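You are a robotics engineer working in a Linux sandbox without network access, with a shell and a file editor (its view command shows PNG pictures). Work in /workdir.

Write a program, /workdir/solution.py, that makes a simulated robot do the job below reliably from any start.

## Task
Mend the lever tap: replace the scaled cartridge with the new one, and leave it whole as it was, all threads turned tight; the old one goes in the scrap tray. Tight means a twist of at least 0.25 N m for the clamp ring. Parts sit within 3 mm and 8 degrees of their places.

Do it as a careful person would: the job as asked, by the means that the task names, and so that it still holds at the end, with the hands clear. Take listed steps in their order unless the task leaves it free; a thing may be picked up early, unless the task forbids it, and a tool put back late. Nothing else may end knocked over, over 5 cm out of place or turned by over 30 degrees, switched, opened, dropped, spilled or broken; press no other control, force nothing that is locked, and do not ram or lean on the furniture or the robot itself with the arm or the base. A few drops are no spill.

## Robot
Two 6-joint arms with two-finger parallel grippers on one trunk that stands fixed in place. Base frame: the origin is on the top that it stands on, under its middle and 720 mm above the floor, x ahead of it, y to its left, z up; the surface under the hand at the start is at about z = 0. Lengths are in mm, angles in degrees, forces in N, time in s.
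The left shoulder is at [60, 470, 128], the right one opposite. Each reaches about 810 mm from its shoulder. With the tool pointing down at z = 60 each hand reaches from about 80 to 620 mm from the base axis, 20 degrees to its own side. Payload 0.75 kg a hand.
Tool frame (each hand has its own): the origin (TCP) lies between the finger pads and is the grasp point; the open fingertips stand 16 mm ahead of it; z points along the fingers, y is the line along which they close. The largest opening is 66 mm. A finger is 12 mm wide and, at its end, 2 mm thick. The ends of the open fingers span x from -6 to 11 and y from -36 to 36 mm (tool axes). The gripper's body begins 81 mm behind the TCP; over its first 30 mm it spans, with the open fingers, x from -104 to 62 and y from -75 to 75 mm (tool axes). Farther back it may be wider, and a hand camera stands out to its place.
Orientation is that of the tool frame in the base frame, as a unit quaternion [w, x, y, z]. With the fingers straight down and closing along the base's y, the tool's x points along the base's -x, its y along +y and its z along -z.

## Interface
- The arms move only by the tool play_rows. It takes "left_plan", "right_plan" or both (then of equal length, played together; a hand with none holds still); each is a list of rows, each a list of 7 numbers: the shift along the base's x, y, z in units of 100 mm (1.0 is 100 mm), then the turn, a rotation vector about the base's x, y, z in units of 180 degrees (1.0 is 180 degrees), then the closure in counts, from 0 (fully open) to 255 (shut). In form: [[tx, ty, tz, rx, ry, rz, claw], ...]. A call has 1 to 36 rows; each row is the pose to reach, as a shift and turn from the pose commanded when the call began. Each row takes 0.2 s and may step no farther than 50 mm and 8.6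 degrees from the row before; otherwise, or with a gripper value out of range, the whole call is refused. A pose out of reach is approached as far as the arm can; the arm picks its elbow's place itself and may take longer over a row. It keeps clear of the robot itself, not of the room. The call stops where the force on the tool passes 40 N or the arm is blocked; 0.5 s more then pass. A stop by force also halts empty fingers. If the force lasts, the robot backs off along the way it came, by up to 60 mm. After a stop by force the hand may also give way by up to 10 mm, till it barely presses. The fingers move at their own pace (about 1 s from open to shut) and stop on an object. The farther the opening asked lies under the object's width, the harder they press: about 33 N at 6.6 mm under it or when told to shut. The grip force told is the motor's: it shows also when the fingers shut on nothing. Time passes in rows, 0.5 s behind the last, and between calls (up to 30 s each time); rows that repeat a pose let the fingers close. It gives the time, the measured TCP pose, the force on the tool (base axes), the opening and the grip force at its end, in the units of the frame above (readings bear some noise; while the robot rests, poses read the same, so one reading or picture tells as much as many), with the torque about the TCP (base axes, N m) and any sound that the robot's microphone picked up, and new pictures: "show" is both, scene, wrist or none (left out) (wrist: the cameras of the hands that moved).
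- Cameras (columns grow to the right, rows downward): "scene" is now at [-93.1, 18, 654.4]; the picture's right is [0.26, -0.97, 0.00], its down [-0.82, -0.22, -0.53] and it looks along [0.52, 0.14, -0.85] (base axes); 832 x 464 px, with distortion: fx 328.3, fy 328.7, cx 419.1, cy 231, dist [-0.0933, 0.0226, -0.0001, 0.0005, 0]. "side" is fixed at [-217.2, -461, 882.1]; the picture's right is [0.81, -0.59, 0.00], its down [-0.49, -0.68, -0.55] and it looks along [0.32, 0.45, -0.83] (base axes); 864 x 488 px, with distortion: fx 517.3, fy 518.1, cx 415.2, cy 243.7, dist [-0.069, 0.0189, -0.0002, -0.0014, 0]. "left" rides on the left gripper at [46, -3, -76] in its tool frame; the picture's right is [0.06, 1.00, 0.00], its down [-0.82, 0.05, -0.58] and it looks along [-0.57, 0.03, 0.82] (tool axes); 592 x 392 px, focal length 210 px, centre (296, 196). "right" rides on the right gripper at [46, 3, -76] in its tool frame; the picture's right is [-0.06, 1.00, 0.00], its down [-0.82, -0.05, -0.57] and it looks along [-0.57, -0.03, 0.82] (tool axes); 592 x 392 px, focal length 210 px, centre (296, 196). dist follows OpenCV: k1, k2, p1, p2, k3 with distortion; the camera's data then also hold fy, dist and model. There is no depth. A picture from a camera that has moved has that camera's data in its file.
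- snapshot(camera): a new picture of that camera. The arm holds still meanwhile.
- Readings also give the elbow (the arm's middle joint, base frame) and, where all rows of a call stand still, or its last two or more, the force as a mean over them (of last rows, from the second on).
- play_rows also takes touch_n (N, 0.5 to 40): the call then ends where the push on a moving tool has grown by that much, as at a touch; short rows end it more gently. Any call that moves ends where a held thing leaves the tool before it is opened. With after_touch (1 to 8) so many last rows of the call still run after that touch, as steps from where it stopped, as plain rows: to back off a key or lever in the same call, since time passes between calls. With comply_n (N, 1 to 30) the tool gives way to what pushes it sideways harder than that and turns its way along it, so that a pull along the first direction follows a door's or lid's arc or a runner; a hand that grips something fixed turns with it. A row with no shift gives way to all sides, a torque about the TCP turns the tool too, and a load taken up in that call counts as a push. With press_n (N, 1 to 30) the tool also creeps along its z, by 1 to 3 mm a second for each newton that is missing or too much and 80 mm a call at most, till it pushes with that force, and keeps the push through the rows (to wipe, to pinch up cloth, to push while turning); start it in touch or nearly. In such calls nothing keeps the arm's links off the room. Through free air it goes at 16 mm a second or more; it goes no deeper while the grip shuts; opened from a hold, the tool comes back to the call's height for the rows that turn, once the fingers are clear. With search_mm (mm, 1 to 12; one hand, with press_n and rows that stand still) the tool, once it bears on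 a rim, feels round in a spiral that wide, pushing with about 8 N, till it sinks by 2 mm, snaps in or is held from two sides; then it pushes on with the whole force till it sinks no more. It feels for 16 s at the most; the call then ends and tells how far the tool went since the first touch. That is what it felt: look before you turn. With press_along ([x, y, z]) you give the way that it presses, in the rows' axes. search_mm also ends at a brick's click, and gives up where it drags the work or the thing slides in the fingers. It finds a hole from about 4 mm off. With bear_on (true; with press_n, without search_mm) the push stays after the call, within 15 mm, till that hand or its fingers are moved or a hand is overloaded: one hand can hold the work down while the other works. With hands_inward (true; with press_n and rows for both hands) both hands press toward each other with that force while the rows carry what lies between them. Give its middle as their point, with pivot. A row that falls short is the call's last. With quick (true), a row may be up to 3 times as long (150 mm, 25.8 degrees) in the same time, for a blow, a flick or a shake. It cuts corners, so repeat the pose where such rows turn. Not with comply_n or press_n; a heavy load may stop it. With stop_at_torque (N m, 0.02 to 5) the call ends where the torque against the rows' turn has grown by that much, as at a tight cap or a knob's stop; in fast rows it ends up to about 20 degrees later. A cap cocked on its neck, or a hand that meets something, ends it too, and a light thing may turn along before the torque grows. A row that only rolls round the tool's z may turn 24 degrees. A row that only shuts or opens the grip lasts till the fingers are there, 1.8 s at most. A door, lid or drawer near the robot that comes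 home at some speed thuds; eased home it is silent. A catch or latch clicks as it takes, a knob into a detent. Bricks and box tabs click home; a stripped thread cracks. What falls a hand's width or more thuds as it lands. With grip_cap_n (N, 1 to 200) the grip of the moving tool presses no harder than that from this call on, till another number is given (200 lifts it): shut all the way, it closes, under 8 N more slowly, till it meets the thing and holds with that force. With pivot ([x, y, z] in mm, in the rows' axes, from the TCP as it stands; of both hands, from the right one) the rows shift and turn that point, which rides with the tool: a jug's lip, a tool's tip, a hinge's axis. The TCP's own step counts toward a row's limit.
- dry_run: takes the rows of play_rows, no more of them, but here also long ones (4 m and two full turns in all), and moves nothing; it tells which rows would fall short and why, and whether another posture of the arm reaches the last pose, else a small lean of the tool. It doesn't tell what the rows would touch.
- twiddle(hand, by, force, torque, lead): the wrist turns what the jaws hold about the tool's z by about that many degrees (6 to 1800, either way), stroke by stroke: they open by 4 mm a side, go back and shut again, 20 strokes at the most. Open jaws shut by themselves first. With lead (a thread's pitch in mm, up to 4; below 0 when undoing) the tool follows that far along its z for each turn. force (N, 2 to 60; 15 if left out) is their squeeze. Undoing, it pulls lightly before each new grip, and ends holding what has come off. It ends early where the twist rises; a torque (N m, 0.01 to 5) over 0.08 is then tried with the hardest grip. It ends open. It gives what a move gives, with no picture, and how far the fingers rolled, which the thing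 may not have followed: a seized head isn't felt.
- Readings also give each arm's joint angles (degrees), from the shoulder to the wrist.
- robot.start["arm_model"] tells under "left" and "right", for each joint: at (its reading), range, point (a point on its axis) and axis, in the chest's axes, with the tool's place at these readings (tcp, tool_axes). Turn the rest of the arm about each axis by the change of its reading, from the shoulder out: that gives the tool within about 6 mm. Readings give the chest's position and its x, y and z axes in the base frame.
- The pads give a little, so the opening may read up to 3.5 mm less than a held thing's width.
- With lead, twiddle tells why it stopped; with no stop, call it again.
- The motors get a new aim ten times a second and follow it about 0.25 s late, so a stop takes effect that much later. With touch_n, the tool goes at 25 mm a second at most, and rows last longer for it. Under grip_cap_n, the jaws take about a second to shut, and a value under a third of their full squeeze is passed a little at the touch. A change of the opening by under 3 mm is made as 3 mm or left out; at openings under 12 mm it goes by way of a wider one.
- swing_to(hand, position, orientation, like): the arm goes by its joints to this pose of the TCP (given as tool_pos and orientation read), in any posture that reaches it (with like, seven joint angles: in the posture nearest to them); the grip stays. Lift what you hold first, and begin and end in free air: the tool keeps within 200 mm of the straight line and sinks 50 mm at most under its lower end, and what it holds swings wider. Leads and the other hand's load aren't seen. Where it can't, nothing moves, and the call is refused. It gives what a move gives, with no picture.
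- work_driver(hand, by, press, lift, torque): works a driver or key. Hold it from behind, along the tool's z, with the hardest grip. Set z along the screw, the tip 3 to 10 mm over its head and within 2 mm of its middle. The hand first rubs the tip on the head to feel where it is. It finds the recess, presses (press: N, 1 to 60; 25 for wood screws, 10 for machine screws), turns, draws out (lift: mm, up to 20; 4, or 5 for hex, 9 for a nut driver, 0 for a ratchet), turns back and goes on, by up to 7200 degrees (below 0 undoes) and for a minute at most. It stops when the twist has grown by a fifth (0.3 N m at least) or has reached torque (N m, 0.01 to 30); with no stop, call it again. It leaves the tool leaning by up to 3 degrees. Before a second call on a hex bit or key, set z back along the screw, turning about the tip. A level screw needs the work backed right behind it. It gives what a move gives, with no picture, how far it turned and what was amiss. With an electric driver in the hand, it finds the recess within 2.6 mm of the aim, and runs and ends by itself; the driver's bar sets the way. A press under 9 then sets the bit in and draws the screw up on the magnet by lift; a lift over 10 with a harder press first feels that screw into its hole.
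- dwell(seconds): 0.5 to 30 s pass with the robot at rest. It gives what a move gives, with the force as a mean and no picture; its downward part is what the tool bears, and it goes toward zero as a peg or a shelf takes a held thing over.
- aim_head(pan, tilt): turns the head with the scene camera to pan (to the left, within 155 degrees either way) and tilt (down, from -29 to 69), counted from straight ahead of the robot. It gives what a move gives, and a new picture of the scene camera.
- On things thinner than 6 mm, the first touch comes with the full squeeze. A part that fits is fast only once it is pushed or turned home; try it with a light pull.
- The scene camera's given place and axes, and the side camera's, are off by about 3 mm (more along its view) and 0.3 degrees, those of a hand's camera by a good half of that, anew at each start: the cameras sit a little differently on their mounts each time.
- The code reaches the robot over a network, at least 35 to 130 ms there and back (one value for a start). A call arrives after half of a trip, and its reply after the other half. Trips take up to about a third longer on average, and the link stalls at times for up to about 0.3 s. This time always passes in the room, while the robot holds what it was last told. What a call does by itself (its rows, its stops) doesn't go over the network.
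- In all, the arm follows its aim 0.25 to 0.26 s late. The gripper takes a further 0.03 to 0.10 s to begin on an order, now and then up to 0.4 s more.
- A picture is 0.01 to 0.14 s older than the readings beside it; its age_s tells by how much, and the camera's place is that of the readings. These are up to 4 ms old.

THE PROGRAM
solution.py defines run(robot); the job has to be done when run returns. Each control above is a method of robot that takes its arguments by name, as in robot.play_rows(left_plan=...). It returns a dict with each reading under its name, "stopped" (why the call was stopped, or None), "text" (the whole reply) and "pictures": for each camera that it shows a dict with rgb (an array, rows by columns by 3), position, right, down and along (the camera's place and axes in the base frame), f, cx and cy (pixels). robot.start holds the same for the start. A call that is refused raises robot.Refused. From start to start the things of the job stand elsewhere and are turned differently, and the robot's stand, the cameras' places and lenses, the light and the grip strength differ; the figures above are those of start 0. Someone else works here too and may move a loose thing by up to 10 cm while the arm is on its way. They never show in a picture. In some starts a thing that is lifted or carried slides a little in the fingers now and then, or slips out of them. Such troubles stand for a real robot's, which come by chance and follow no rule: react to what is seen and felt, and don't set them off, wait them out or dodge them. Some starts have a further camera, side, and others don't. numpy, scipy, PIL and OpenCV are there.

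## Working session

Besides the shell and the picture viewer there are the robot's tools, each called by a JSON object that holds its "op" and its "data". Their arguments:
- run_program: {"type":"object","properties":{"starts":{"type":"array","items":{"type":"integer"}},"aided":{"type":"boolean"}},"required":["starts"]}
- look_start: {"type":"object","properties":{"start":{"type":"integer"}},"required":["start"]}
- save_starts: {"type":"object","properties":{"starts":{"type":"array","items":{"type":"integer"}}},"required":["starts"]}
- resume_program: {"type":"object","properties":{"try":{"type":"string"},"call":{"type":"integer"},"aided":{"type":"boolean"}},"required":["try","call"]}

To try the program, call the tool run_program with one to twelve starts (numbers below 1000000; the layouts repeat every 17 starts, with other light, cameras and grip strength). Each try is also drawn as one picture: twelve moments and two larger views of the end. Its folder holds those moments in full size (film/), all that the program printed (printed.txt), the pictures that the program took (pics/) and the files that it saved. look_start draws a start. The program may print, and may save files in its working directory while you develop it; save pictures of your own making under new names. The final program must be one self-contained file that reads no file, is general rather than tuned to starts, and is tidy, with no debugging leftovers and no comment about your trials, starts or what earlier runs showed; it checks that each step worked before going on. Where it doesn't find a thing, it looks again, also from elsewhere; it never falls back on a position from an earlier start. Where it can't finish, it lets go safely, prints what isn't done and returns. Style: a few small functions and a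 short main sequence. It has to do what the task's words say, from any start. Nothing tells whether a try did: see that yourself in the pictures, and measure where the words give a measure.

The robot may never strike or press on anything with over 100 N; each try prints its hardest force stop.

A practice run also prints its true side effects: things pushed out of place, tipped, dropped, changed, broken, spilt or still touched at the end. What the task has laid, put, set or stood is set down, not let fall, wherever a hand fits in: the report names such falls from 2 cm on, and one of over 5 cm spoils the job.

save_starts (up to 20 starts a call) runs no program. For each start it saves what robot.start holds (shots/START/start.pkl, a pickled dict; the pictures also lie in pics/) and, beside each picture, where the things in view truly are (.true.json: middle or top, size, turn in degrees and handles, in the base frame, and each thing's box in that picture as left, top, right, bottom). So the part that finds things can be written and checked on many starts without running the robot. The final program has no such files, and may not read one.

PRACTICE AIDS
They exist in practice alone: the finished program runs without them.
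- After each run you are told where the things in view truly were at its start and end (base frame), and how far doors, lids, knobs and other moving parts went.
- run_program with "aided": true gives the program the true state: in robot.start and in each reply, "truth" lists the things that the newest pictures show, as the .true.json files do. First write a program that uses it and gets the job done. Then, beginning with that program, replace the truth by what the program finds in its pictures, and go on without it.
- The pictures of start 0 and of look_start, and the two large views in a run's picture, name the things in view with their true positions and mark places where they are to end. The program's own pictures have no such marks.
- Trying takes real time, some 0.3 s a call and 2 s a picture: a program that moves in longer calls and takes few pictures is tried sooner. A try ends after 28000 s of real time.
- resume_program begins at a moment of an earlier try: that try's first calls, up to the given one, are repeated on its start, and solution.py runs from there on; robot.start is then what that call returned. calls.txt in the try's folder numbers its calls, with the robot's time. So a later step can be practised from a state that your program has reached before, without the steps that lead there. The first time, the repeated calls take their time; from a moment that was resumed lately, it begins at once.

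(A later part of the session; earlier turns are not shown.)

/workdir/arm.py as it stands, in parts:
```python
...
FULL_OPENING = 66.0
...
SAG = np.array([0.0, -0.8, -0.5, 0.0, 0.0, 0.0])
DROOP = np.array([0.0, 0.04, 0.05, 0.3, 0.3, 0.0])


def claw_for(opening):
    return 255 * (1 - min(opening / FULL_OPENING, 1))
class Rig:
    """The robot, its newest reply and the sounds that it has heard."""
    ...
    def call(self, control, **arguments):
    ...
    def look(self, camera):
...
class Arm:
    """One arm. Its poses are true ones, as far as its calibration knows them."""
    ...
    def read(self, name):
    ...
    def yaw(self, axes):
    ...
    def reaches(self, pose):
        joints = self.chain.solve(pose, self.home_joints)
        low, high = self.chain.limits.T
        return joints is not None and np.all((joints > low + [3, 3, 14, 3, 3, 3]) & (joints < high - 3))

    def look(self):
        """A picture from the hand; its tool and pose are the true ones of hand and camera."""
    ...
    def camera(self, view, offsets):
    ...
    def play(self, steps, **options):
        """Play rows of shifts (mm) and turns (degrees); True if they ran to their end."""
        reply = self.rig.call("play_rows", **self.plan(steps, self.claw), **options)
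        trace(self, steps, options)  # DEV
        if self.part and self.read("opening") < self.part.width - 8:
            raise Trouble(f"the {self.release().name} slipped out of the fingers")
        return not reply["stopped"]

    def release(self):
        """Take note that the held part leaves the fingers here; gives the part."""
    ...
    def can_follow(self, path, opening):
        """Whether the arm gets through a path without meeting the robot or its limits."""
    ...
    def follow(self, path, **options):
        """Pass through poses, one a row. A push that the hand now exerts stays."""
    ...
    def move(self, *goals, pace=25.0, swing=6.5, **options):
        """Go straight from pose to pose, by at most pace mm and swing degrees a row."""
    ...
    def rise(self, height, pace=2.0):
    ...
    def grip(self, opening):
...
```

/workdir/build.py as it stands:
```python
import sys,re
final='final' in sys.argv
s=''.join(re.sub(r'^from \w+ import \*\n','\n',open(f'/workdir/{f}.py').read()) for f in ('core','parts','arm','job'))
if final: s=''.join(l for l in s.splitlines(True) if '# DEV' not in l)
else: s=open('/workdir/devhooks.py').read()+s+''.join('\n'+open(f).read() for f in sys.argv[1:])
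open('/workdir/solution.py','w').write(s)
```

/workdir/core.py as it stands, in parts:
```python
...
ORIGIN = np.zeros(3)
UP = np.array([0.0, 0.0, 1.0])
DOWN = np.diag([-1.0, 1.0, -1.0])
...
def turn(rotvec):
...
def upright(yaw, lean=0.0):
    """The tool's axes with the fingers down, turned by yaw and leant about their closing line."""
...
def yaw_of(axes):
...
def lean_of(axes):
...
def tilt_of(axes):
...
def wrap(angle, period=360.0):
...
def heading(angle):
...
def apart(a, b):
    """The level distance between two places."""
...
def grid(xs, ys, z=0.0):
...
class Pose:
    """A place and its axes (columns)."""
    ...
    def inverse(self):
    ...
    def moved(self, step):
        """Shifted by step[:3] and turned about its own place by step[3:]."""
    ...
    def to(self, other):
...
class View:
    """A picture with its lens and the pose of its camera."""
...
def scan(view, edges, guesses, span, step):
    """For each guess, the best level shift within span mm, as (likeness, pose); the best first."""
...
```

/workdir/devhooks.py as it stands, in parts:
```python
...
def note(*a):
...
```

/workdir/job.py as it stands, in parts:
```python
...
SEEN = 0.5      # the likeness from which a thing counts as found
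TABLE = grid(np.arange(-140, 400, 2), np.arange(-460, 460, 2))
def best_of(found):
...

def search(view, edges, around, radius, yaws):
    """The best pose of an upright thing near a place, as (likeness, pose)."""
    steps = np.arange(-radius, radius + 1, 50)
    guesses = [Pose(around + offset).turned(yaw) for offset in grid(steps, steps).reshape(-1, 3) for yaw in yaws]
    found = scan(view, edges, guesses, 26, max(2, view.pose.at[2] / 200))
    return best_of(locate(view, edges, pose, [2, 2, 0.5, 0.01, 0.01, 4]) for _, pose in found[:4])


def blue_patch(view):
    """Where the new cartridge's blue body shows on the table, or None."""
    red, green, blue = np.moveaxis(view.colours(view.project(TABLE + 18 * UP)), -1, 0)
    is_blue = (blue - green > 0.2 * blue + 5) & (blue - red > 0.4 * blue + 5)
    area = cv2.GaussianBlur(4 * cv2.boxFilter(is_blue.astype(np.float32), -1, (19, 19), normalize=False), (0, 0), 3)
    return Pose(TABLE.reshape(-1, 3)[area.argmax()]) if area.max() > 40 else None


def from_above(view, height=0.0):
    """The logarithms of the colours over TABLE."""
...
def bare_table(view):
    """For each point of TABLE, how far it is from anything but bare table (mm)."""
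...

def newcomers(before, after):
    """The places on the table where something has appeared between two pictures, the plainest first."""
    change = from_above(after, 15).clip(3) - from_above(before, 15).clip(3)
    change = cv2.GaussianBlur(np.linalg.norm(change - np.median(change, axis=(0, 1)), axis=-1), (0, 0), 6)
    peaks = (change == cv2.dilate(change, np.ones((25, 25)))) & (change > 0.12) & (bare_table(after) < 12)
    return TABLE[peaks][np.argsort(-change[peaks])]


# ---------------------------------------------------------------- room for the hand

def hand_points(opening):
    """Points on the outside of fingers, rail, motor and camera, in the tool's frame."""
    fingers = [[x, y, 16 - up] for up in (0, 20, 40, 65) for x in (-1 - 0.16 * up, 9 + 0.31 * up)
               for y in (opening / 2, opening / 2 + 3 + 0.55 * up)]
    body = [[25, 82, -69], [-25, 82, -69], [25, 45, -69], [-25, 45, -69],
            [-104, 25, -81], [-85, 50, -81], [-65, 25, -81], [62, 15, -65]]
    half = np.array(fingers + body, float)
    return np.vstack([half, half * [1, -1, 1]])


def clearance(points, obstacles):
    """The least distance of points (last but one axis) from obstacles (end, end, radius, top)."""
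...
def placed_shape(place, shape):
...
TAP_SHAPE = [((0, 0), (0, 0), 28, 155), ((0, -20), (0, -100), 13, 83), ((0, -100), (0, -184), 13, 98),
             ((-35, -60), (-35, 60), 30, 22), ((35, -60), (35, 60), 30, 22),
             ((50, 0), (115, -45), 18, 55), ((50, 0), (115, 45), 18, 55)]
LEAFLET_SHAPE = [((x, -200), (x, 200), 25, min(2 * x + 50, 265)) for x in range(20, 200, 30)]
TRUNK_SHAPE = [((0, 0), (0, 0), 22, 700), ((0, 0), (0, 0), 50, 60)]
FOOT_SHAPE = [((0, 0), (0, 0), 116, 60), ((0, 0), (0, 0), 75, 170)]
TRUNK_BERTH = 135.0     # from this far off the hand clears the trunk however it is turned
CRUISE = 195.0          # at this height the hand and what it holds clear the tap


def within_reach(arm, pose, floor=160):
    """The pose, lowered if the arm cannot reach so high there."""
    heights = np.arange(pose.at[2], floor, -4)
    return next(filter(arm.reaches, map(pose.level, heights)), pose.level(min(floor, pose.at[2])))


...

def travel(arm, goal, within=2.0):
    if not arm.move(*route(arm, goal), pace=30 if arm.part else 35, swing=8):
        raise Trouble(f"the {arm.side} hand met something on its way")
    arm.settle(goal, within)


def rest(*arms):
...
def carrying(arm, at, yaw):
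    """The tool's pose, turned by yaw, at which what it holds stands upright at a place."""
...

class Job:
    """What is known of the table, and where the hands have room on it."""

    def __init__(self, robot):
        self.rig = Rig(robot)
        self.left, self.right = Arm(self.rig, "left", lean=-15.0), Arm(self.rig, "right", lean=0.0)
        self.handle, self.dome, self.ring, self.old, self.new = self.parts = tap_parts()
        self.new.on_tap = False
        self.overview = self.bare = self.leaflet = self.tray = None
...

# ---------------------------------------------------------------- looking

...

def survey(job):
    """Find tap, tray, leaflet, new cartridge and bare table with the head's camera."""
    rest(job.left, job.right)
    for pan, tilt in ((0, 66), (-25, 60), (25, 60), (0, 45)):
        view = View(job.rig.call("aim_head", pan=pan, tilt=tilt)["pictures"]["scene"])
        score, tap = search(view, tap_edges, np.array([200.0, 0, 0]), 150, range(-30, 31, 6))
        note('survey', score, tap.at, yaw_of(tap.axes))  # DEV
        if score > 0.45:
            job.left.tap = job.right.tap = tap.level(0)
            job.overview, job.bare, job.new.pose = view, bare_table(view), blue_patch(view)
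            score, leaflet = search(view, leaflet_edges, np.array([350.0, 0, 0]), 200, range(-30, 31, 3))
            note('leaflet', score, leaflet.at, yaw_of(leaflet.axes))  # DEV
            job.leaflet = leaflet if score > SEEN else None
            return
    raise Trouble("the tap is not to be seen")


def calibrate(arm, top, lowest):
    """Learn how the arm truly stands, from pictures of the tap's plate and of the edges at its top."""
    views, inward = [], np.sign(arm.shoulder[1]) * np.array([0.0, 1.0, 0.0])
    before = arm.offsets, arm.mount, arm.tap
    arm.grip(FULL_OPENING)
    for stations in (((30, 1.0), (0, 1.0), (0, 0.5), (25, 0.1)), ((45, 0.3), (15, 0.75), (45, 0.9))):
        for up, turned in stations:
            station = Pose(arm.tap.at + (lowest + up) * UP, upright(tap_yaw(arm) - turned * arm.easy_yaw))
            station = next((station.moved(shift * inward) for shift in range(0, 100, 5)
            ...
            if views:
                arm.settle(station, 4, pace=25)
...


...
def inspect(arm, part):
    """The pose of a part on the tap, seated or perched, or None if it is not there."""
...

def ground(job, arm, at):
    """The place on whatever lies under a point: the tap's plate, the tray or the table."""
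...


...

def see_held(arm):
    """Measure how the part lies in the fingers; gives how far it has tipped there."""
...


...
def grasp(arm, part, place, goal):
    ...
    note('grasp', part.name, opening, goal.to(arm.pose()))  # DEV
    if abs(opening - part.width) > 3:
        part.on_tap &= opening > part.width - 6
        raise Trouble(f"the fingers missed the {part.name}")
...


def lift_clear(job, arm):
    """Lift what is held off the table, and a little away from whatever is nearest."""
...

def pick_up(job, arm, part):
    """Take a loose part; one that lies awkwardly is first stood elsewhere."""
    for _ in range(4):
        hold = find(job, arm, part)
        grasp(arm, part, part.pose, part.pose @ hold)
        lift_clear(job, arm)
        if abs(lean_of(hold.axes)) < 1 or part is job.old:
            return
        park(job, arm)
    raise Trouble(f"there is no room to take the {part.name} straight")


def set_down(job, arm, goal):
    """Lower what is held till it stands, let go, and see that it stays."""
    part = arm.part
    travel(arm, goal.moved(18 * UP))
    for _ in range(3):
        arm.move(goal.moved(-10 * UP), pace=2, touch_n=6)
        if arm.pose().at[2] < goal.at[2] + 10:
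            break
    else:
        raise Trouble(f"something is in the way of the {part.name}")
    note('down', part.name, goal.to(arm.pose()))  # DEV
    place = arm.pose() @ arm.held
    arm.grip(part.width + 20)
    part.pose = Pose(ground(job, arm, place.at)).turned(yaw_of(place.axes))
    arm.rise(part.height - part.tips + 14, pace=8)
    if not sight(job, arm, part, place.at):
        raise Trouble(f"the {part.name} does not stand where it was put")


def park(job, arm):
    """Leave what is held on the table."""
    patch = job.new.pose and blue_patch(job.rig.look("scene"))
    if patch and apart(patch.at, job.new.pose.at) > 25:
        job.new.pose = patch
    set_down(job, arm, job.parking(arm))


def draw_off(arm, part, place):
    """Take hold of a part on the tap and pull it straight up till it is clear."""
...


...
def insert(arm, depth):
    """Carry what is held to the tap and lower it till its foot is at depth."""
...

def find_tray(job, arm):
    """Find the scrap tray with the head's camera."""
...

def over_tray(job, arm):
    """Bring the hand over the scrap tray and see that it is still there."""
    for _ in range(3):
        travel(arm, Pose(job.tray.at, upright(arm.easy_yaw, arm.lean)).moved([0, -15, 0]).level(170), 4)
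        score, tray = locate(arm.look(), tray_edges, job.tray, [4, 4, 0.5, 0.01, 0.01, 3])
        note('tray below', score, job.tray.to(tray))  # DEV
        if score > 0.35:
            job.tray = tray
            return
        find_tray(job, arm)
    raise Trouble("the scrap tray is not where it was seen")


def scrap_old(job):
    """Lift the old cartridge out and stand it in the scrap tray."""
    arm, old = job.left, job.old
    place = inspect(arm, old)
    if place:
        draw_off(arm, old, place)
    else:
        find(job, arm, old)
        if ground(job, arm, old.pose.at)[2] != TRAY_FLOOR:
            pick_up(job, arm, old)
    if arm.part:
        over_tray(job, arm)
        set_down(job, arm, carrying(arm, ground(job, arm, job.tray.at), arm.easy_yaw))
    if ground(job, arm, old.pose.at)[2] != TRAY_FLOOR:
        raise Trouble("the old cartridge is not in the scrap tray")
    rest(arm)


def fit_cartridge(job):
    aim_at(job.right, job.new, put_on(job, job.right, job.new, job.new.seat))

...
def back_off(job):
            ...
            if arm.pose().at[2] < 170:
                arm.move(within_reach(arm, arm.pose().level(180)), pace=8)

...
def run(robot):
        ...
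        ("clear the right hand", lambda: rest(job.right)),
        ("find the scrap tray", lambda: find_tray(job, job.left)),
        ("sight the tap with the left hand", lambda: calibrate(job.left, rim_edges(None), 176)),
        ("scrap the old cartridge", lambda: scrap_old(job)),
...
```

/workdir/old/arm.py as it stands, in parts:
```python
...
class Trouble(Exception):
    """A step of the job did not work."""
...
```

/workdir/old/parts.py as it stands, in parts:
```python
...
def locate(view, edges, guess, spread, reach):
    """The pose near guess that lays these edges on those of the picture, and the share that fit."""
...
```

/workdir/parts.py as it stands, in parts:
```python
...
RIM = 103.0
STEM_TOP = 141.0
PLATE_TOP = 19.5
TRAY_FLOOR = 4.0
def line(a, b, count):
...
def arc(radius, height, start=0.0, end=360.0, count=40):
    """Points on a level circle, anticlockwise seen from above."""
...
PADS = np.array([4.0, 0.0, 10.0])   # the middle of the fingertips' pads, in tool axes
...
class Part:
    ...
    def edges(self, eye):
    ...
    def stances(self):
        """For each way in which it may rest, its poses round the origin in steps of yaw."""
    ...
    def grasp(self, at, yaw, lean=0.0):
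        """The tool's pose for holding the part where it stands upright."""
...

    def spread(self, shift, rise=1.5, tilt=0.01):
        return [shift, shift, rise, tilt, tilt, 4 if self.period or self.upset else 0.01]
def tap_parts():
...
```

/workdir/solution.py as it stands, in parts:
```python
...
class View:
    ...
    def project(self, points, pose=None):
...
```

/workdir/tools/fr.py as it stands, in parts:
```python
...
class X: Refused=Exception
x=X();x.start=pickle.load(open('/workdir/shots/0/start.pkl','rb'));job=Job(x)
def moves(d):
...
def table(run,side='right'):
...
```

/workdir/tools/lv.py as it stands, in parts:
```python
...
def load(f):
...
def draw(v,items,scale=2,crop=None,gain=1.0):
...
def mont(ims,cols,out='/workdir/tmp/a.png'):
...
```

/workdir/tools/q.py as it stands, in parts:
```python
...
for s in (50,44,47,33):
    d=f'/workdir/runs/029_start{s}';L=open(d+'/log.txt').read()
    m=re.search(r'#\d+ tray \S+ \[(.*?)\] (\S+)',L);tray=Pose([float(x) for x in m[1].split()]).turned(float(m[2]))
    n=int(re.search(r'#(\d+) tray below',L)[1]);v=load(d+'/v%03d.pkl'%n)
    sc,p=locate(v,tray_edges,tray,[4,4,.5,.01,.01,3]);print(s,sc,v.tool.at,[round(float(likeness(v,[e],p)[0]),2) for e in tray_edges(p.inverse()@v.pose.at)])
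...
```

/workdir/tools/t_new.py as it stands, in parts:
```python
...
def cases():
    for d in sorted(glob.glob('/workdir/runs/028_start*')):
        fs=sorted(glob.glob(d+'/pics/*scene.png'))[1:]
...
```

View /workdir/tmp/a.png

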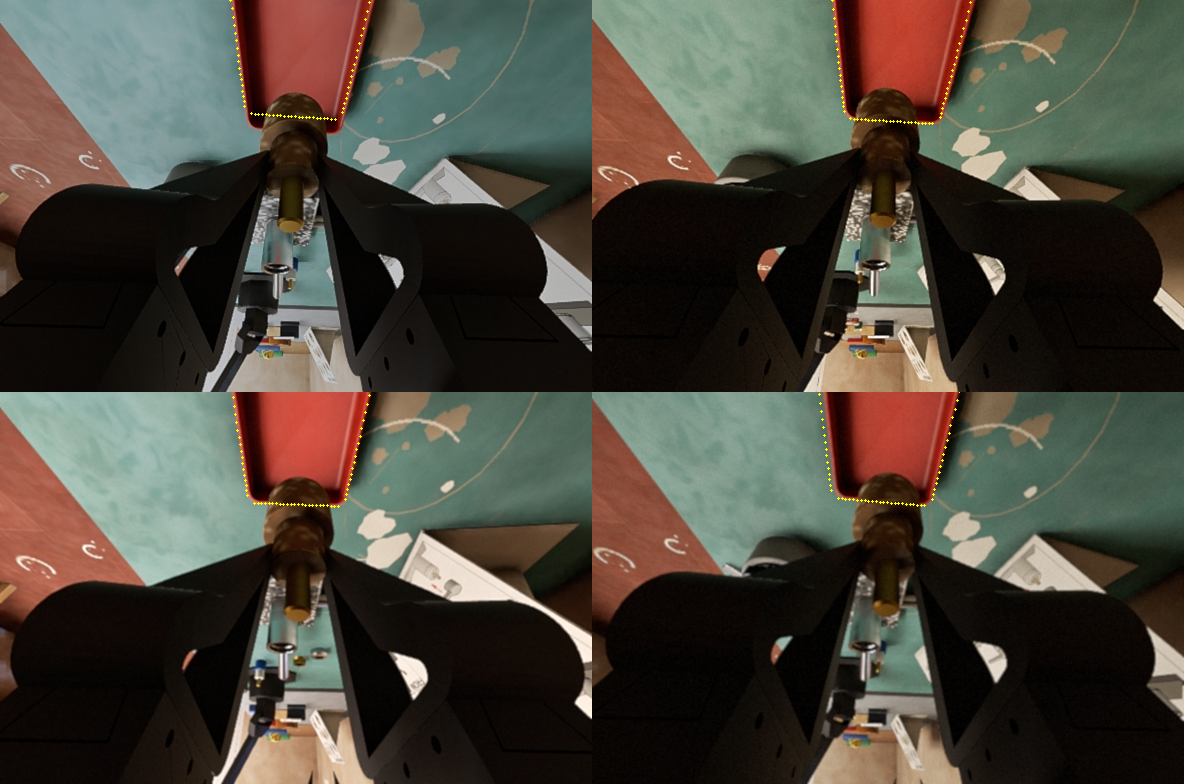

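```bash
cd /workdir && python3 - <<'EOF'
def sub(f, a, b):
    s=open(f).read(); assert s.count(a)==1,(f,a,s.count(a)); open(f,'w').write(s.replace(a,b))
def between(f, a, b, new):
    s=open(f).read(); i=s.index(a); j=s.index(b,i); open(f,'w').write(s[:i]+new+s[j:])
sub('parts.py','''    def spread(self, shift''','''    def holds(self):
        """The ways to hold it, in its own frame. The hand leans away from a lever or passes beside it."""
        for spin in range(0, 360, 10):
            for lean in [0, *range(20, 181, 10), *range(-180, -19, 10)]:
                across = np.sin(np.radians(spin))
                if self.lever:
                    fits = abs(across) > 0.7 and lean * across > -21 or spin % 180 == 0 and lean in (-110, -120)
                else:
                    fits = lean or spin % (self.period or 10) == 0
                if fits:
                    yield self.grasp(ORIGIN, spin, lean)

    def spread(self, shift''')
sub('arm.py','''        low, high = self.chain.limits.T
        return joints is not None and np.all((joints > low + [3, 3, 14, 3, 3, 3]) & (joints < high - 3))
''','''        low, high = self.chain.limits.T + self.offsets + MARGINS
        return joints is not None and np.all((joints > low) & (joints < high))
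''')
sub('arm.py','''DROOP = np.array([0.0, 0.04, 0.05, 0.3, 0.3, 0.0])
''','''DROOP = np.array([0.0, 0.04, 0.05, 0.3, 0.3, 0.0])
# How far the joints keep from their ends, and from a straight elbow or wrist.
MARGINS = np.array([[3, 3, 14, 75, 120, 4], [-3, -3, -3, -75, -4, -4]])
''')
sub('arm.py','''            raise Trouble(f"the {self.release().name} slipped''','''            self.part.upset = True
            raise Trouble(f"the {self.release().name} slipped''')

between('job.py','def search(view','def blue_patch','''def search(view, edges, around, radius, poses):
    """The best of some poses of a thing, shifted to near a place, as (likeness, pose)."""
    steps = np.arange(-radius, radius + 1, 50)
    guesses = [pose.moved(around + offset) for offset in grid(steps, steps).reshape(-1, 3) for pose in poses]
    found = scan(view, edges, guesses, 26, max(2, view.pose.at[2] / 200))
    return best_of(locate(view, edges, pose, [2, 2, 0.5, 0.01, 0.01, 4], Pose(pose.at)) for _, pose in found[:4])


def turned_within(limit, step):
    return [Pose(ORIGIN).turned(yaw) for yaw in range(-limit, limit + 1, step)]


''')
between('job.py','def newcomers(','# ---------------------------------------------------------------- room','''def newcomers(before, after, leaflet):
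    """The places on the table where something has appeared between two pictures, the plainest first."""
    change = from_above(after, 15).clip(3) - from_above(before, 15).clip(3)
    change = np.linalg.norm(change - np.median(change, axis=(0, 1)), axis=-1).clip(0, 0.6)
    change *= np.where(bare_table(before) > 0, 1, 0.4) * (bare_table(after) < 6)
    change = cv2.GaussianBlur(change * ((leaflet.inverse() @ TABLE)[..., 0] < -5), (0, 0), 6)
    peaks = (change == cv2.dilate(change, np.ones((35, 35)))) & (change > 0.08)
    return TABLE[peaks][np.argsort(-change[peaks])]


''')
sub('job.py','''"""Points on the outside of fingers, rail, motor and camera, in the tool's frame."""''','''"""Points on the outside of fingers, rail, motor, camera and wrist, in the tool's frame."""''')
sub('job.py','''[-65, 25, -81], [62, 15, -65]]
''','''[-65, 25, -81], [62, 15, -65]]
    body += [[x, 35, z] for x in (-35, 35) for z in (-140, -200, -260)]
''')
sub('job.py','''LEAFLET_SHAPE = [((x, -200), (x, 200), 25, min(2 * x + 50, 265)) for x in range(20, 200, 30)]
''','''LEAFLET_SHAPE = [((x, -215), (x, 215), 12, min(2 * x + 20, 270)) for x in range(4, 200, 14)]
TRAY_SHAPE = [((x, -63), (x, 63), 3, 27) for x in (-48, 48)] + [((-48, y), (48, y), 3, 27) for y in (-63, 63)]
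''')
sub('job.py','''CRUISE = 195.0          # at this height the hand and what it holds clear the tap
''','''CRUISE = 195.0          # at this height the fingers clear the tap
LEANS = (-50, 40)       # how far the hand may lean before its camera or its motor meets the table
''')
between('job.py','def within_reach(','def travel(','''def raised(arm, pose, floor):
    """The pose at a height where the hand and its load clear the tap, or as near to it as the arm gets."""
    hanging = -(arm.held @ arm.part.hull @ pose.axes[2]).min() if arm.part else 0
    heights = np.arange(max(pose.at[2], CRUISE, STEM_TOP + hanging), floor, -5)
    return next(filter(arm.reaches, map(pose.level, heights)), pose.level(floor))


def off_trunk(at):
    return at * np.r_[[max(1, TRUNK_BERTH / apart(at, ORIGIN))] * 2, 1]


def route(arm, goal):
    """The way to a pose: up, over everything and round the trunk, and down."""
    start = arm.pose()
    first, last = (np.r_[pose.at, arm.yaw(pose.axes), lean_of(pose.axes)] for pose in (start, goal))
    if apart(first, last) < 30 and np.abs(last - first)[3:].max() < 15:
        return [pose.level(max(first[2], last[2])) for pose in (start, goal)] + [goal]
    first[2], last[2] = max(first[2], CRUISE), max(last[2], CRUISE)
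    between = [raised(arm, Pose(off_trunk(step[:3]), upright(step[3], np.clip(step[4], -20, 20))), 165)
               for step in np.linspace(first, last, 7)]
    return [raised(arm, start, start.at[2]), *between, raised(arm, goal, goal.at[2]), goal]


''')
between('job.py','class Job:','# ---------------------------------------------------------------- looking','''def laying(arm, yaw):
    """The tool's poses for standing what it holds on the origin, from first touch on.

    Where the hand cannot lean far enough for that, the part is rolled upright over
    its lowest edge, turning between the pads.
    """
    tool = carrying(arm, ORIGIN, yaw)
    excess = lean_of(tool.axes) - np.clip(lean_of(tool.axes), *LEANS)
    at, hull, back = tool @ PADS, tool @ arm.held @ arm.part.hull - tool @ PADS, -excess * tool.axes[:, 1]
    count, path = int(abs(excess) / 6), [at]
    for _ in range(count):
        tipped = hull @ turn(back / count).T
        lowest = tipped[:, 2].argmin()
        at, hull = (at + hull[lowest]) * [1, 1, 0] - tipped[lowest], tipped
        path.append(at)
    return [Pose(at, turn(back) @ tool.axes) @ Pose(-PADS) for at in reversed(path)]


class Job:
    """What is known of the table, and where the hands have room on it."""

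    def __init__(self, robot):
        self.rig = Rig(robot)
        self.left, self.right = Arm(self.rig, "left", lean=-15.0), Arm(self.rig, "right", lean=0.0)
        self.handle, self.dome, self.ring, self.old, self.new = self.parts = tap_parts()
        self.overview = self.bare = self.leaflet = self.tray = None

    def loose_shapes(self, but):
        return [(*part.pose @ part.spine, part.radius + 1, (part.pose @ part.hull)[:, 2].max())
                for part in self.parts if part.pose and part is not but]

    def obstacles(self, arm, but):
        things = [(arm.tap, TAP_SHAPE), (self.leaflet, LEAFLET_SHAPE), (self.tray, TRAY_SHAPE),
                  (Pose(self.left.shoulder), FOOT_SHAPE), (Pose(self.right.shoulder), FOOT_SHAPE)]
        return sum((placed_shape(*thing) for thing in things), TRUNK_SHAPE + self.loose_shapes(but))

    def ground(self, arm, at):
        """The height of whatever lies under a place: the tap's plate, the tray or the table."""
        on = lambda thing, x, y: thing and np.all(np.abs(thing.inverse() @ at)[:2] < [x, y])
        return PLATE_TOP if on(arm.tap, 60, 80) else TRAY_FLOOR if on(self.tray, 50, 65) else 0.0

    def in_tray(self, arm, part):
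        return self.ground(arm, (part.pose @ part.spine).mean(0)) == TRAY_FLOOR

    def best_hold(self, arm, part):
        """The hold on a loose part that is straightest and leaves room round the hand; or None."""
        holds = [(hold, part.pose @ hold) for hold in part.holds()]
        holds = [(hold, goal) for hold, goal in holds
                 if LEANS[0] - 4 < lean_of(goal.axes) < LEANS[1] + 4 and abs(goal.axes[2, 1]) < 0.2]
        points, ranked = hand_points(min(part.width + 20, FULL_OPENING)), []
        rooms = clearance(np.array([goal @ points for _, goal in holds]), self.obstacles(arm, part)) if holds else []
        for (hold, goal), room in zip(holds, rooms):
            lean, spin = abs(lean_of(hold.axes)), abs(wrap(yaw_of(hold.axes) - 90, 180 if part.upset else 360))
            effort = 0.03 * abs(arm.yaw(goal.axes) - arm.easy_yaw) + 0.3 * lean + 8 * (lean > 1)
            effort += 30 * abs(goal.axes[2, 1]) + (0.1 * spin if part.lever else 0)
            if room > -8:
                ranked.append((min(room, 20) - effort, hold, goal))
        for merit, hold, goal in sorted(ranked, key=lambda entry: -entry[0]):
            if arm.reaches(goal) and arm.can_follow(route(arm, goal), part.width + 20):
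                note('grasp plan', part.name, yaw_of(goal.axes), lean_of(goal.axes), 'hold', yaw_of(hold.axes), lean_of(hold.axes), merit)  # DEV
                return hold
        return None

    def parking(self, arm):
        """The tool's poses for standing what it holds on a bare spot with room all round."""
        part, ranked = arm.part, []
        cells = np.argwhere((self.bare[::5, ::5] > 35) & (apart(TABLE[::5, ::5], arm.shoulder) < 480)) * 5
        spots = TABLE[tuple(cells.T)]
        effort = 0.02 * apart(spots, arm.tap.at) + 0.2 * (np.abs(apart(spots, arm.shoulder) - 310) - 110).clip(0)
        effort += 0.06 * (240 - apart(spots, ORIGIN)).clip(0)
        for turned in range(-135, 181, 45):
            path, place = laying(arm, arm.easy_yaw + turned), carrying(arm, ORIGIN, arm.easy_yaw + turned) @ arm.held
            spine = place @ line(ORIGIN, [0, -part.lever, 0], 3)
            bare = np.min([np.roll(self.bare, (-at[:2] / 2).astype(int), (0, 1))[tuple(cells.T)] for at in spine], 0)
            points = np.vstack([*(tool @ hand_points(FULL_OPENING) for tool in (path[0], path[-1])),
                                *(arc(24, 0, count=8) + at for at in spine)])
            room = np.minimum(clearance(spots[:, None] + points, self.obstacles(arm, part)), 0.6 * (bare - 25))
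            awkward = abs(abs(turned) - 90 * (abs(lean_of(path[0].axes)) > 30))
            awkward += 0.5 * abs(wrap(yaw_of(place.axes) + 90 - arm.easy_yaw)) if part.lever else 0
            merit = np.where(room > 5, np.minimum(room, 24) - effort - 0.1 * awkward, -np.inf)
            ranked += [(merit[k], [tool.moved(spots[k]) for tool in path])
                       for k in np.argsort(-merit)[:8] if merit[k] > -np.inf]
        for merit, path in sorted(ranked, key=lambda entry: -entry[0]):
            if all(map(arm.reaches, path)) and arm.can_follow(route(arm, path[0]) + path[1:], part.width + 20):
                note('parking', part.name, path[-1].at, yaw_of(path[0].axes), lean_of(path[0].axes), len(path), merit)  # DEV
                return path
        raise Trouble(f"there is no room on the table for the {part.name}")


''')
between('job.py','def survey(job):','def calibrate(','''def find_tray(job, view):
    """Find the scrap tray in a picture of the head's camera; True if it is there."""
    score, tray = search(view, tray_edges, np.array([150.0, 200, 0]), 175, turned_within(90, 10))
    note('tray', score, tray.at, yaw_of(tray.axes))  # DEV
    job.tray = tray if score > SEEN else None
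    return score > SEEN


def find_leaflet(job, view):
    """Find the leaflet in a picture of the head's camera; True if it is there."""
    score, leaflet = search(view, leaflet_edges, np.array([350.0, 0, 0]), 200, turned_within(30, 3))
    note('leaflet', score, leaflet.at, yaw_of(leaflet.axes))  # DEV
    job.leaflet = leaflet if score > SEEN else job.leaflet
    return score > SEEN


def survey(job):
    """Find tap, tray, leaflet, new cartridge and bare table with the head's camera."""
    rest(job.left, job.right)
    for pan, tilt in ((0, 66), (-25, 60), (25, 60), (0, 45)):
        view = View(job.rig.call("aim_head", pan=pan, tilt=tilt)["pictures"]["scene"])
        score, tap = search(view, tap_edges, np.array([200.0, 0, 0]), 150, turned_within(30, 6))
        note('survey', score, tap.at, yaw_of(tap.axes))  # DEV
        if score > 0.45 and find_tray(job, view) and find_leaflet(job, view):
            job.left.tap = job.right.tap = tap.level(0)
            job.overview, job.bare, job.new.pose = view, bare_table(view), blue_patch(view)
            return
    raise Trouble("the tap and its things are not to be seen")


''')
between('job.py','def ground(job, arm, at):','def see_held(','''def refine(view, part, shift):
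    """A loose part's pose near where it is taken to be, as (likeness, pose). It may lean on something."""
    level = Pose(part.pose @ part.spine[0])
    found = [locate(view, part.edges, part.pose, part.spread(shift), level)]
    if part.upset:
        score, pose = locate(view, part.edges, found[0][1], part.spread(shift, 3, 10), level)
        found.append((score - 0.08, pose))
    return best_of(found)


def search_part(job, arm, view, part, around):
    """The pose near a place in which most of a part's edges are seen, as (likeness, pose)."""
    found = [(0.0, 0.0, None)]
    for level in {job.ground(arm, around + offset) for offset in (ORIGIN, *arc(50, 0, count=8))}:
        for poses in part.stances():
            score, pose = search(view, part.edges, np.r_[around[:2], level], 50, poses)
            if pose and job.ground(arm, pose @ part.spine[0]) == level:
                count = sum(len(edge) for edge, _ in part.edges(pose.inverse() @ view.pose.at))
                found.append(((score - 0.25) * count * (score > SEEN - 0.05), score, pose))
    return max(found, key=lambda entry: entry[:2])[1:]


def sight(job, arm, part, around):
    """Look for a loose part where it was last seen, else near a place; True if it is there."""
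    view = arm.look()
    score, pose = refine(view, part, 4) if part.pose and not part.upset else (0.0, None)
    if score < SEEN + 0.1:
        score, part.pose = search_part(job, arm, view, part, around)
        score, pose = refine(view, part, 2) if part.pose else (0.0, None)
    note('sight', part.name, score, pose and pose.at, pose and yaw_of(pose.axes), pose and tilt_of(pose.axes))  # DEV
    others = job.loose_shapes(part) + [(arm.tap.at, arm.tap.at, 28, RIM)]
    seen = score > SEEN and clearance(pose @ part.spine[:1], others) > 0
    part.pose = pose if seen else None
    return seen


def look_at(job, arm, part, at):
    """Bring the hand's camera over a place and look for a part there."""
    hold = part.pose and not part.upset and job.best_hold(arm, part)
    stations = [(part.pose @ hold).level(124)] if hold else []
    for back in (0, 40, 80):
        over = off_trunk(at + back * heading(arm.easy_yaw + 180 + back * np.sign(arm.shoulder[1]) / -2))
        stations += [Pose(over, upright(arm.easy_yaw + turned, lean)).level(height) for height in (140, 175)
                     for turned, lean in ((0, 0), (-45, 0), (45, 0), (0, -20), (0, -35))]
    for station in stations:
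        if (clearance(station @ hand_points(FULL_OPENING), job.obstacles(arm, part)) > 15 and arm.reaches(station)
                and arm.can_follow(route(arm, station), FULL_OPENING)):
            travel(arm, station, 3)
            return sight(job, arm, part, at)
    return False


def likely_places(job, arm, part):
    """Where to look for a loose part: where it was last, where the table has changed, then all round."""
    last = part.pose @ part.spine[0] if part.pose else arm.tap.at
    if part.pose:
        yield last
    part.upset = True
    rest(job.left, job.right)
    view = job.rig.look("scene")
    find_leaflet(job, view)
    known = job.loose_shapes(part) + TRUNK_SHAPE[:1]
    changed = [at for at in newcomers(job.overview, view, job.leaflet) if clearance(at[None], known) > 0][:4]
    note('newcomers', *changed)  # DEV
    yield from changed
    yield from sorted(TABLE[20::55, 10::55].reshape(-1, 3), key=lambda at: apart(at, last))[:12]


def find(job, arm, part):
    """Find a loose part and make sure of it by a second look from close by; gives the hold for taking it."""
    arm.grip(FULL_OPENING)
    for at in likely_places(job, arm, part):
        hold = look_at(job, arm, part, at) and job.best_hold(arm, part)
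        if hold:
            travel(arm, (part.pose @ hold).level((part.pose @ part.hull)[:, 2].max() + 28), 1.5)
            score, pose = refine(arm.look(), part, 2)
            note('close', part.name, score, part.pose.to(pose))  # DEV
            if score > SEEN and apart(pose.at, part.pose.at) < 8:
                part.pose = pose
                return hold
        elif part is job.old and part.pose and job.in_tray(arm, part):
            return None
        part.pose = None
    part.on_tap = True
    raise Trouble(f"the {part.name} is not to be found within reach")


''')
sub('job.py','''    if abs(opening - part.width) > 3:
''','''    if not -3 < opening - part.width < (3 if tilt_of(DOWN @ goal.axes.T @ place.axes) < 16 else 8):
''')
between('job.py','def pick_up(job, arm, part):','def draw_off(','''def pick_up(job, arm, part):
    """Take a loose part; one that lies awkwardly is first stood elsewhere."""
    for _ in range(6):
        hold = find(job, arm, part)
        if not hold:
            return
        askew = part.lever and abs(wrap(yaw_of(hold.axes) - 90)) > 45
        straight = abs(lean_of(hold.axes)) < 1 and tilt_of(part.pose.axes) < 3 and not askew
        grasp(arm, part, part.pose, part.pose @ hold)
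        lift_clear(job, arm)
        if straight:
            return
        park(job, arm)
    raise Trouble(f"there is no way to take the {part.name} straight")


def set_down(job, arm, path):
    """Lower what is held till it touches, lay it along a path, let go, and see that it stays."""
    part, first, last = arm.part, path[0], path[-1]
    travel(arm, first.moved(18 * UP))
    for _ in range(3):
        arm.move(first.moved(-10 * UP), pace=2, touch_n=6)
        if arm.pose().at[2] < first.at[2] + 10:
            break
    else:
        raise Trouble(f"something is in the way of the {part.name}")
    note('down', part.name, first.to(arm.pose()))  # DEV
    place = last @ arm.held
    if path[1:]:
        shift = arm.pose().at - first.at
        arm.follow([pose.moved(shift) for pose in path[1:]])
        note('rolled', last.to(arm.pose()), arm.read('ft_force'), arm.read('opening'))  # DEV
    arm.grip(part.width + 20)
    part.pose = Pose(place.at).level(job.ground(arm, place.at)).turned(yaw_of(place.axes))
    arm.rise(part.height - part.tips + 14, pace=8)
    if not sight(job, arm, part, place.at):
        part.pose = Pose(place.at)
        find(job, arm, part)


def park(job, arm):
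    """Leave what is held on the table."""
    patch = job.new.pose and not job.new.upset and blue_patch(job.rig.look("scene"))
    if patch and apart(patch.at, job.new.pose.at) > 25:
        job.new.pose = patch
    set_down(job, arm, job.parking(arm))


''')
between('job.py','def find_tray(job, arm):','def fit_cartridge(','''def over_tray(job, arm):
    """Bring the hand over the scrap tray and see that it is still there."""
    for _ in range(4):
        before = job.tray
        if before:
            travel(arm, Pose(before.at, upright(arm.easy_yaw)).moved([0, 10, 0]).level(180), 4)
            score, job.tray = locate(arm.look(), tray_edges, before, [4, 4, 0.5, 0.01, 0.01, 3])
            note('tray below', score, before.to(job.tray))  # DEV
            if score > 0.45:
                return
        rest(arm)
        if find_tray(job, job.rig.look("scene")) and before and apart(before.at, job.tray.at) < 12:
            return
    raise Trouble("the scrap tray is not to be seen")


def scrap_old(job):
    """Lift the old cartridge out and stand it in the scrap tray."""
    arm, old = job.left, job.old
    place = inspect(arm, old)
    if place:
        draw_off(arm, old, place)
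    else:
        pick_up(job, arm, old)
    if arm.part:
        over_tray(job, arm)
        set_down(job, arm, [carrying(arm, job.tray.level(TRAY_FLOOR).at, arm.easy_yaw)])
    if not job.in_tray(arm, old):
        raise Trouble("the old cartridge is not in the scrap tray")
    rest(arm)


''')
sub('job.py','''        ("find the scrap tray", lambda: find_tray(job, job.left)),
''','')
sub('job.py','''arm.move(within_reach(arm, arm.pose().level(180)), pace=8)''','''arm.move(raised(arm, arm.pose(), arm.pose().at[2]), pace=8)''')
EOF
grep -n "within_reach\|best_grasp\|ground(" job.py | cut -c1-120; python3 build.py; cat tools/t_plan.py
```

```text
176:    def ground(self, arm, at):
182:        return self.ground(arm, (part.pose @ part.spine).mean(0)) == TRAY_FLOOR
334:    for level in {job.ground(arm, around + offset) for offset in (ORIGIN, *arc(50, 0, count=8))}:
337:            if pose and job.ground(arm, pose @ part.spine[0]) == level:
483:    part.pose = Pose(place.at).level(job.ground(arm, place.at)).turned(yaw_of(place.axes))
import sys,pickle,json,time,os;sys.path.insert(0,'/workdir');os.chdir('/workdir/tmp')
from solution import *
class X:
    Refused=Exception
    def dry_run(s,**k): return dict(text='ok')
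T=[]
for s in range(17):
    x=X();x.start=d=pickle.load(open(f'/workdir/shots/{s}/start.pkl','rb'));v=View(d['pictures']['scene']);job=Job(x)
    t={q['name']:q for c in ('scene','side') for q in json.load(open(f'/workdir/shots/{s}/pics/000_{c}.true.json'))['things']}
    job.left.tap=job.right.tap=Pose(t['dome cover']['centre']).level(0);job.bare=bare_table(v);job.new.pose=Pose(t['new cartridge']['centre']).level(0)
    sc,job.leaflet=search(v, leaflet_edges, np.array([350.0, 0, 0]), 200, range(-30, 31, 3))
    im=v.colours(v.project(TABLE)).clip(0,255)[...,::-1].astype('uint8').copy();im[job.bare==0]//=2
    print(s,'%.2f'%sc,end=' ');arm=job.right;t0=time.time()
    for p in job.parts[:3]:
        arm.part=p;arm.held=p.grasp(ORIGIN,90).inverse()
        p.pose=job.parking(arm)@arm.held;c=((p.pose.at-TABLE[0,0])/2).astype(int);cv2.circle(im,(c[1],c[0]),11,(255,0,255),2)
        if p.lever:
            e=((p.pose@[0,-90,0]-TABLE[0,0])/2).astype(int);cv2.line(im,(c[1],c[0]),(e[1],e[0]),(255,0,255),4)
    arm.part=None
    for p in job.parts:
        if p.pose:
            h=job.best_grasp(arm,p);print(h and (round(yaw_of((p.pose@h).axes)),round(lean_of(h.axes))),end=' ')
    print('%.1f'%(time.time()-t0))
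    T.append(cv2.resize(im[::-1,::-1][:,150:],None,fx=.75,fy=.75,interpolation=cv2.INTER_AREA))
T+=[0*T[0]]
cv2.imwrite('/workdir/tmp/a.png',np.vstack([np.hstack(T[k:k+6]) for k in range(0,18,6)]))
```

```bash
cd /workdir && cat > tools/ed.py <<'EOF'
def sub(f, a, b):
    s=open(f).read(); assert s.count(a)==1,(f,a,s.count(a)); open(f,'w').write(s.replace(a,b))
def between(f, a, b, new):
    s=open(f).read(); i=s.index(a); j=s.index(b,i); open(f,'w').write(s[:i]+new+s[j:])
EOF
python3 - <<'EOF'
import sys;sys.path.insert(0,'tools')
from ed import *
between('job.py','def look_at(job','    for station in stations:','''def viewpoint(at, axes, height):
    """The tool's pose at a height from which its camera has a place in clear view."""
    eye, ray = axes @ [46, 0, -76], axes @ [-0.15, 0, 1]
    return Pose(at * [1, 1, 0] - eye + ray * (height + eye[2]) / ray[2], axes)


def look_at(job, arm, part, at):
    """Bring the hand's camera over a place and look for a part there."""
    hold = part.pose and not part.upset and job.best_hold(arm, part)
    stations = [(part.pose @ hold).level(124)] if hold else []
    stations += [viewpoint(at, upright(arm.easy_yaw + turned, lean), height) for lean in (0, -15, -30)
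                 for height in (130, 180) for turned in (0, -45, 45, -90, 90)]
''')
sub('job.py','''        if score > 0.45 and find_tray(job, view) and find_leaflet(job, view):
''','''        if score > 0.45:
            find_tray(job, view)
            find_leaflet(job, view)
''')
sub('job.py','"the tap and its things are not to be seen"','"the tap is not to be seen"')
sub('job.py','''    """Find the leaflet in a picture of the head's camera; True if it is there."""
''','')
sub('job.py','''    job.leaflet = leaflet if score > SEEN else job.leaflet
    return score > SEEN
''','''    job.leaflet = leaflet if score > SEEN else job.leaflet
''')
sub('job.py','''    change = cv2.GaussianBlur(change * ((leaflet.inverse() @ TABLE)[..., 0] < -5), (0, 0), 6)
''','''    change = cv2.GaussianBlur(change * ((leaflet.inverse() @ TABLE)[..., 0] < -5 if leaflet else 1), (0, 0), 6)
''')
EOF
python3 build.py && cat > tools/t_st.py <<'EOF'
from lv import *
import solution as S, glob,re,time
S.note=lambda *a:None
s0=pickle.load(open('/workdir/shots/0/start.pkl','rb'))
class R: start=s0
ims=[];rng=np.random.default_rng(1)
for d in sorted(glob.glob('/workdir/runs/028_start*'))[int(sys.argv[1])::2]:
    for n,name in re.findall(r'#(\d+) LOOK (.*)',open(d+'/log.txt').read()):
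        v=load(d+'/v%03d.pkl'%int(n));t=[q for q in v.d['truth'] or [] if q['name'].endswith(name)]
        if not t or t[0]['centre'][2]<0: continue
        t=t[0];job=Job(R);arm=job.right;arm.tap=v.tap;arm.look=lambda:v
        part=[p for p in job.parts if p.name==name][0];part.upset=True;t0=time.time()
        c=np.array(t['centre'],float)
        sc,part.pose=search_part(job,arm,v,part,c+np.r_[rng.uniform(-20,20,2),0])
        s2,p=refine(v,part,2) if part.pose else (0,None)
        mid=p and (p@part.hull).mean(0)*0+p@[0,-37*(part.lever>0),part.height/2]
        print(d[-2:],n,name,'z%d'%v.tool.at[2],'true tilt',t['tilt'],'| %.2f %.2f'%(sc,s2),p and 'tilt %.0f off %.0f'%(tilt_of(p.axes),apart(mid,c)),'%.0fs'%(time.time()-t0),flush=True)
        px=v.project(c).astype(int).clip([70,60],[520,330])
        im=draw(v,[(part.edges,p)],1.5,(px[0]-70,px[1]-60,px[0]+70,px[1]+60));cv2.putText(im,'%s %s %.2f'%(d[-2:],n,s2),(2,12),0,.45,(255,255,255));ims.append(im)
mont(ims,8,f'/workdir/tmp/a{sys.argv[1]}.png')
EOF
cd tools && (OMP_NUM_THREADS=1 python3 t_st.py 0 > ../tmp/s0.txt 2>&1 & OMP_NUM_THREADS=1 python3 t_st.py 1 > ../tmp/s1.txt 2>&1; wait); sort -k3,3 -k7,8 ../tmp/s0.txt ../tmp/s1.txt
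```

```text
19 138 clamp ring z172 true tilt 0 | 0.92 0.91 tilt 0 off 5 6s
19 141 clamp ring z126 true tilt 0 | 0.90 0.89 tilt 0 off 4 6s
24 145 clamp ring z172 true tilt 0 | 0.95 0.95 tilt 0 off 6 6s
24 148 clamp ring z123 true tilt 0 | 0.93 0.93 tilt 0 off 6 6s
28 137 clamp ring z125 true tilt 0 | 0.90 0.91 tilt 0 off 1 6s
30 131 clamp ring z168 true tilt 0 | 0.94 0.94 tilt 0 off 4 6s
30 134 clamp ring z125 true tilt 0 | 0.90 0.90 tilt 0 off 4 5s
31 129 clamp ring z167 true tilt 0 | 0.95 0.95 tilt 0 off 3 6s
31 132 clamp ring z125 true tilt 0 | 0.91 0.91 tilt 0 off 3 6s
t0 121 clamp ring z171 true tilt 0 | 0.95 0.95 tilt 0 off 4 6s
t0 124 clamp ring z125 true tilt 0 | 0.91 0.91 tilt 0 off 4 6s
t4 134 clamp ring z173 true tilt 0 | 0.94 0.94 tilt 0 off 0 5s
t4 137 clamp ring z125 true tilt 0 | 0.92 0.92 tilt 0 off 0 5s
t3 124 clamp ring z169 true tilt 43 | 0.64 0.67 tilt 0 off 5 6s
t3 127 clamp ring z127 true tilt 43 | 0.73 0.73 tilt 0 off 6 6s
t6 135 clamp ring z172 true tilt 96 | 0.72 0.72 tilt 87 off 4 5s
t6 138 clamp ring z124 true tilt 96 | 0.72 0.70 tilt 90 off 3 5s
19 52 dome cover z173 true tilt 0 | 0.56 0.56 tilt 180 off 4 6s
19 55 dome cover z124 true tilt 0 | 0.53 0.54 tilt 180 off 4 7s
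31 53 dome cover z167 true tilt 0 | 0.62 0.62 tilt 180 off 1 6s
31 56 dome cover z128 true tilt 0 | 0.56 0.55 tilt 180 off 3 6s
t3 48 dome cover z168 true tilt 0 | 0.76 0.75 tilt 0 off 3 6s
t3 51 dome cover z124 true tilt 0 | 0.75 0.75 tilt 0 off 3 6s
28 56 dome cover z175 true tilt 102 | 0.45 0.43 tilt 90 off 23 6s
28 59 dome cover z124 true tilt 102 | 0.38 0.38 tilt 90 off 25 6s
18 48 dome cover z170 true tilt 180 | 0.71 0.71 tilt 180 off 4 6s
18 51 dome cover z126 true tilt 180 | 0.67 0.66 tilt 180 off 4 6s
30 55 dome cover z167 true tilt 180 | 0.71 0.72 tilt 180 off 5 6s
30 58 dome cover z127 true tilt 180 | 0.73 0.72 tilt 180 off 5 13s
t0 47 dome cover z171 true tilt 180 | 0.72 0.72 tilt 180 off 3 6s
t0 50 dome cover z123 true tilt 180 | 0.77 0.77 tilt 180 off 3 6s
t4 52 dome cover z173 true tilt 180 | 0.67 0.68 tilt 180 off 1 6s
t4 55 dome cover z123 true tilt 180 | 0.70 0.71 tilt 180 off 0 6s
t6 56 dome cover z172 true tilt 180 | 0.72 0.71 tilt 180 off 4 6s
t6 59 dome cover z125 true tilt 180 | 0.69 0.69 tilt 180 off 3 6s
25 54 dome cover z171 true tilt 90 | 0.58 0.59 tilt 90 off 1 6s
25 57 dome cover z125 true tilt 90 | 0.60 0.60 tilt 90 off 1 6s
26 31 handle z169 true tilt 0 | 0.66 0.64 tilt 0 off 4 22s
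26 34 handle z125 true tilt 0 | 0.77 0.76 tilt 0 off 4 20s
30 32 handle z170 true tilt 0 | 0.68 0.69 tilt 0 off 6 21s
30 35 handle z125 true tilt 0 | 0.72 0.72 tilt 0 off 6 20s
31 30 handle z172 true tilt 0 | 0.53 0.53 tilt 90 off 7 21s
31 33 handle z125 true tilt 0 | 0.75 0.74 tilt 0 off 2 19s
t0 28 handle z169 true tilt 149 | 0.62 0.67 tilt 177 off 6 19s
t0 31 handle z126 true tilt 149 | 0.63 0.63 tilt 177 off 9 20s
19 30 handle z171 true tilt 177 | 0.49 0.50 tilt 90 off 82 21s
19 33 handle z126 true tilt 177 | 0.55 0.55 tilt 177 off 3 22s
24 35 handle z170 true tilt 177 | 0.78 0.81 tilt 177 off 7 19s
24 38 handle z124 true tilt 177 | 0.53 0.75 tilt 177 off 7 37s
28 33 handle z173 true tilt 177 | 0.61 0.64 tilt 177 off 1 21s
28 36 handle z123 true tilt 177 | 0.55 0.58 tilt 177 off 1 20s
t3 28 handle z170 true tilt 177 | 0.77 0.78 tilt 177 off 5 20s
t3 31 handle z122 true tilt 177 | 0.64 0.84 tilt 177 off 4 21s
t4 31 handle z171 true tilt 90 | 0.51 0.50 tilt 177 off 84 38s
t4 34 handle z125 true tilt 90 | 0.50 0.50 tilt 90 off 0 37s
t6 35 handle z169 true tilt 90 | 0.58 0.59 tilt 90 off 6 20s
t6 38 handle z124 true tilt 90 | 0.51 0.50 tilt 90 off 3 18s
30 154 new cartridge z171 true tilt 0 | 0.84 0.84 tilt 0 off 5 7s
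30 157 new cartridge z125 true tilt 0 | 0.85 0.84 tilt 0 off 5 6s
t4 160 new cartridge z170 true tilt 0 | 0.88 0.88 tilt 0 off 1 5s
t4 163 new cartridge z126 true tilt 0 | 0.87 0.87 tilt 0 off 1 6s
24 171 new cartridge z168 true tilt 90 | 0.74 0.74 tilt 90 off 5 7s
24 174 new cartridge z125 true tilt 90 | 0.76 0.76 tilt 90 off 4 7s
25 163 new cartridge z171 true tilt 90 | 0.77 0.76 tilt 90 off 2 7s
25 166 new cartridge z125 true tilt 90 | 0.78 0.78 tilt 90 off 2 7s
31 156 new cartridge z170 true tilt 90 | 0.65 0.65 tilt 90 off 0 6s
31 159 new cartridge z124 true tilt 90 | 0.69 0.69 tilt 90 off 1 7s
t0 147 new cartridge z171 true tilt 90 | 0.71 0.72 tilt 90 off 2 6s
t0 150 new cartridge z123 true tilt 90 | 0.76 0.76 tilt 90 off 2 6s
t3 151 new cartridge z171 true tilt 90 | 0.71 0.71 tilt 90 off 3 7s
t3 154 new cartridge z122 true tilt 90 | 0.77 0.78 tilt 90 off 4 7s
t6 161 new cartridge z171 true tilt 90 | 0.71 0.68 tilt 90 off 3 6s
t6 164 new cartridge z126 true tilt 90 | 0.77 0.77 tilt 90 off 3 6s
```

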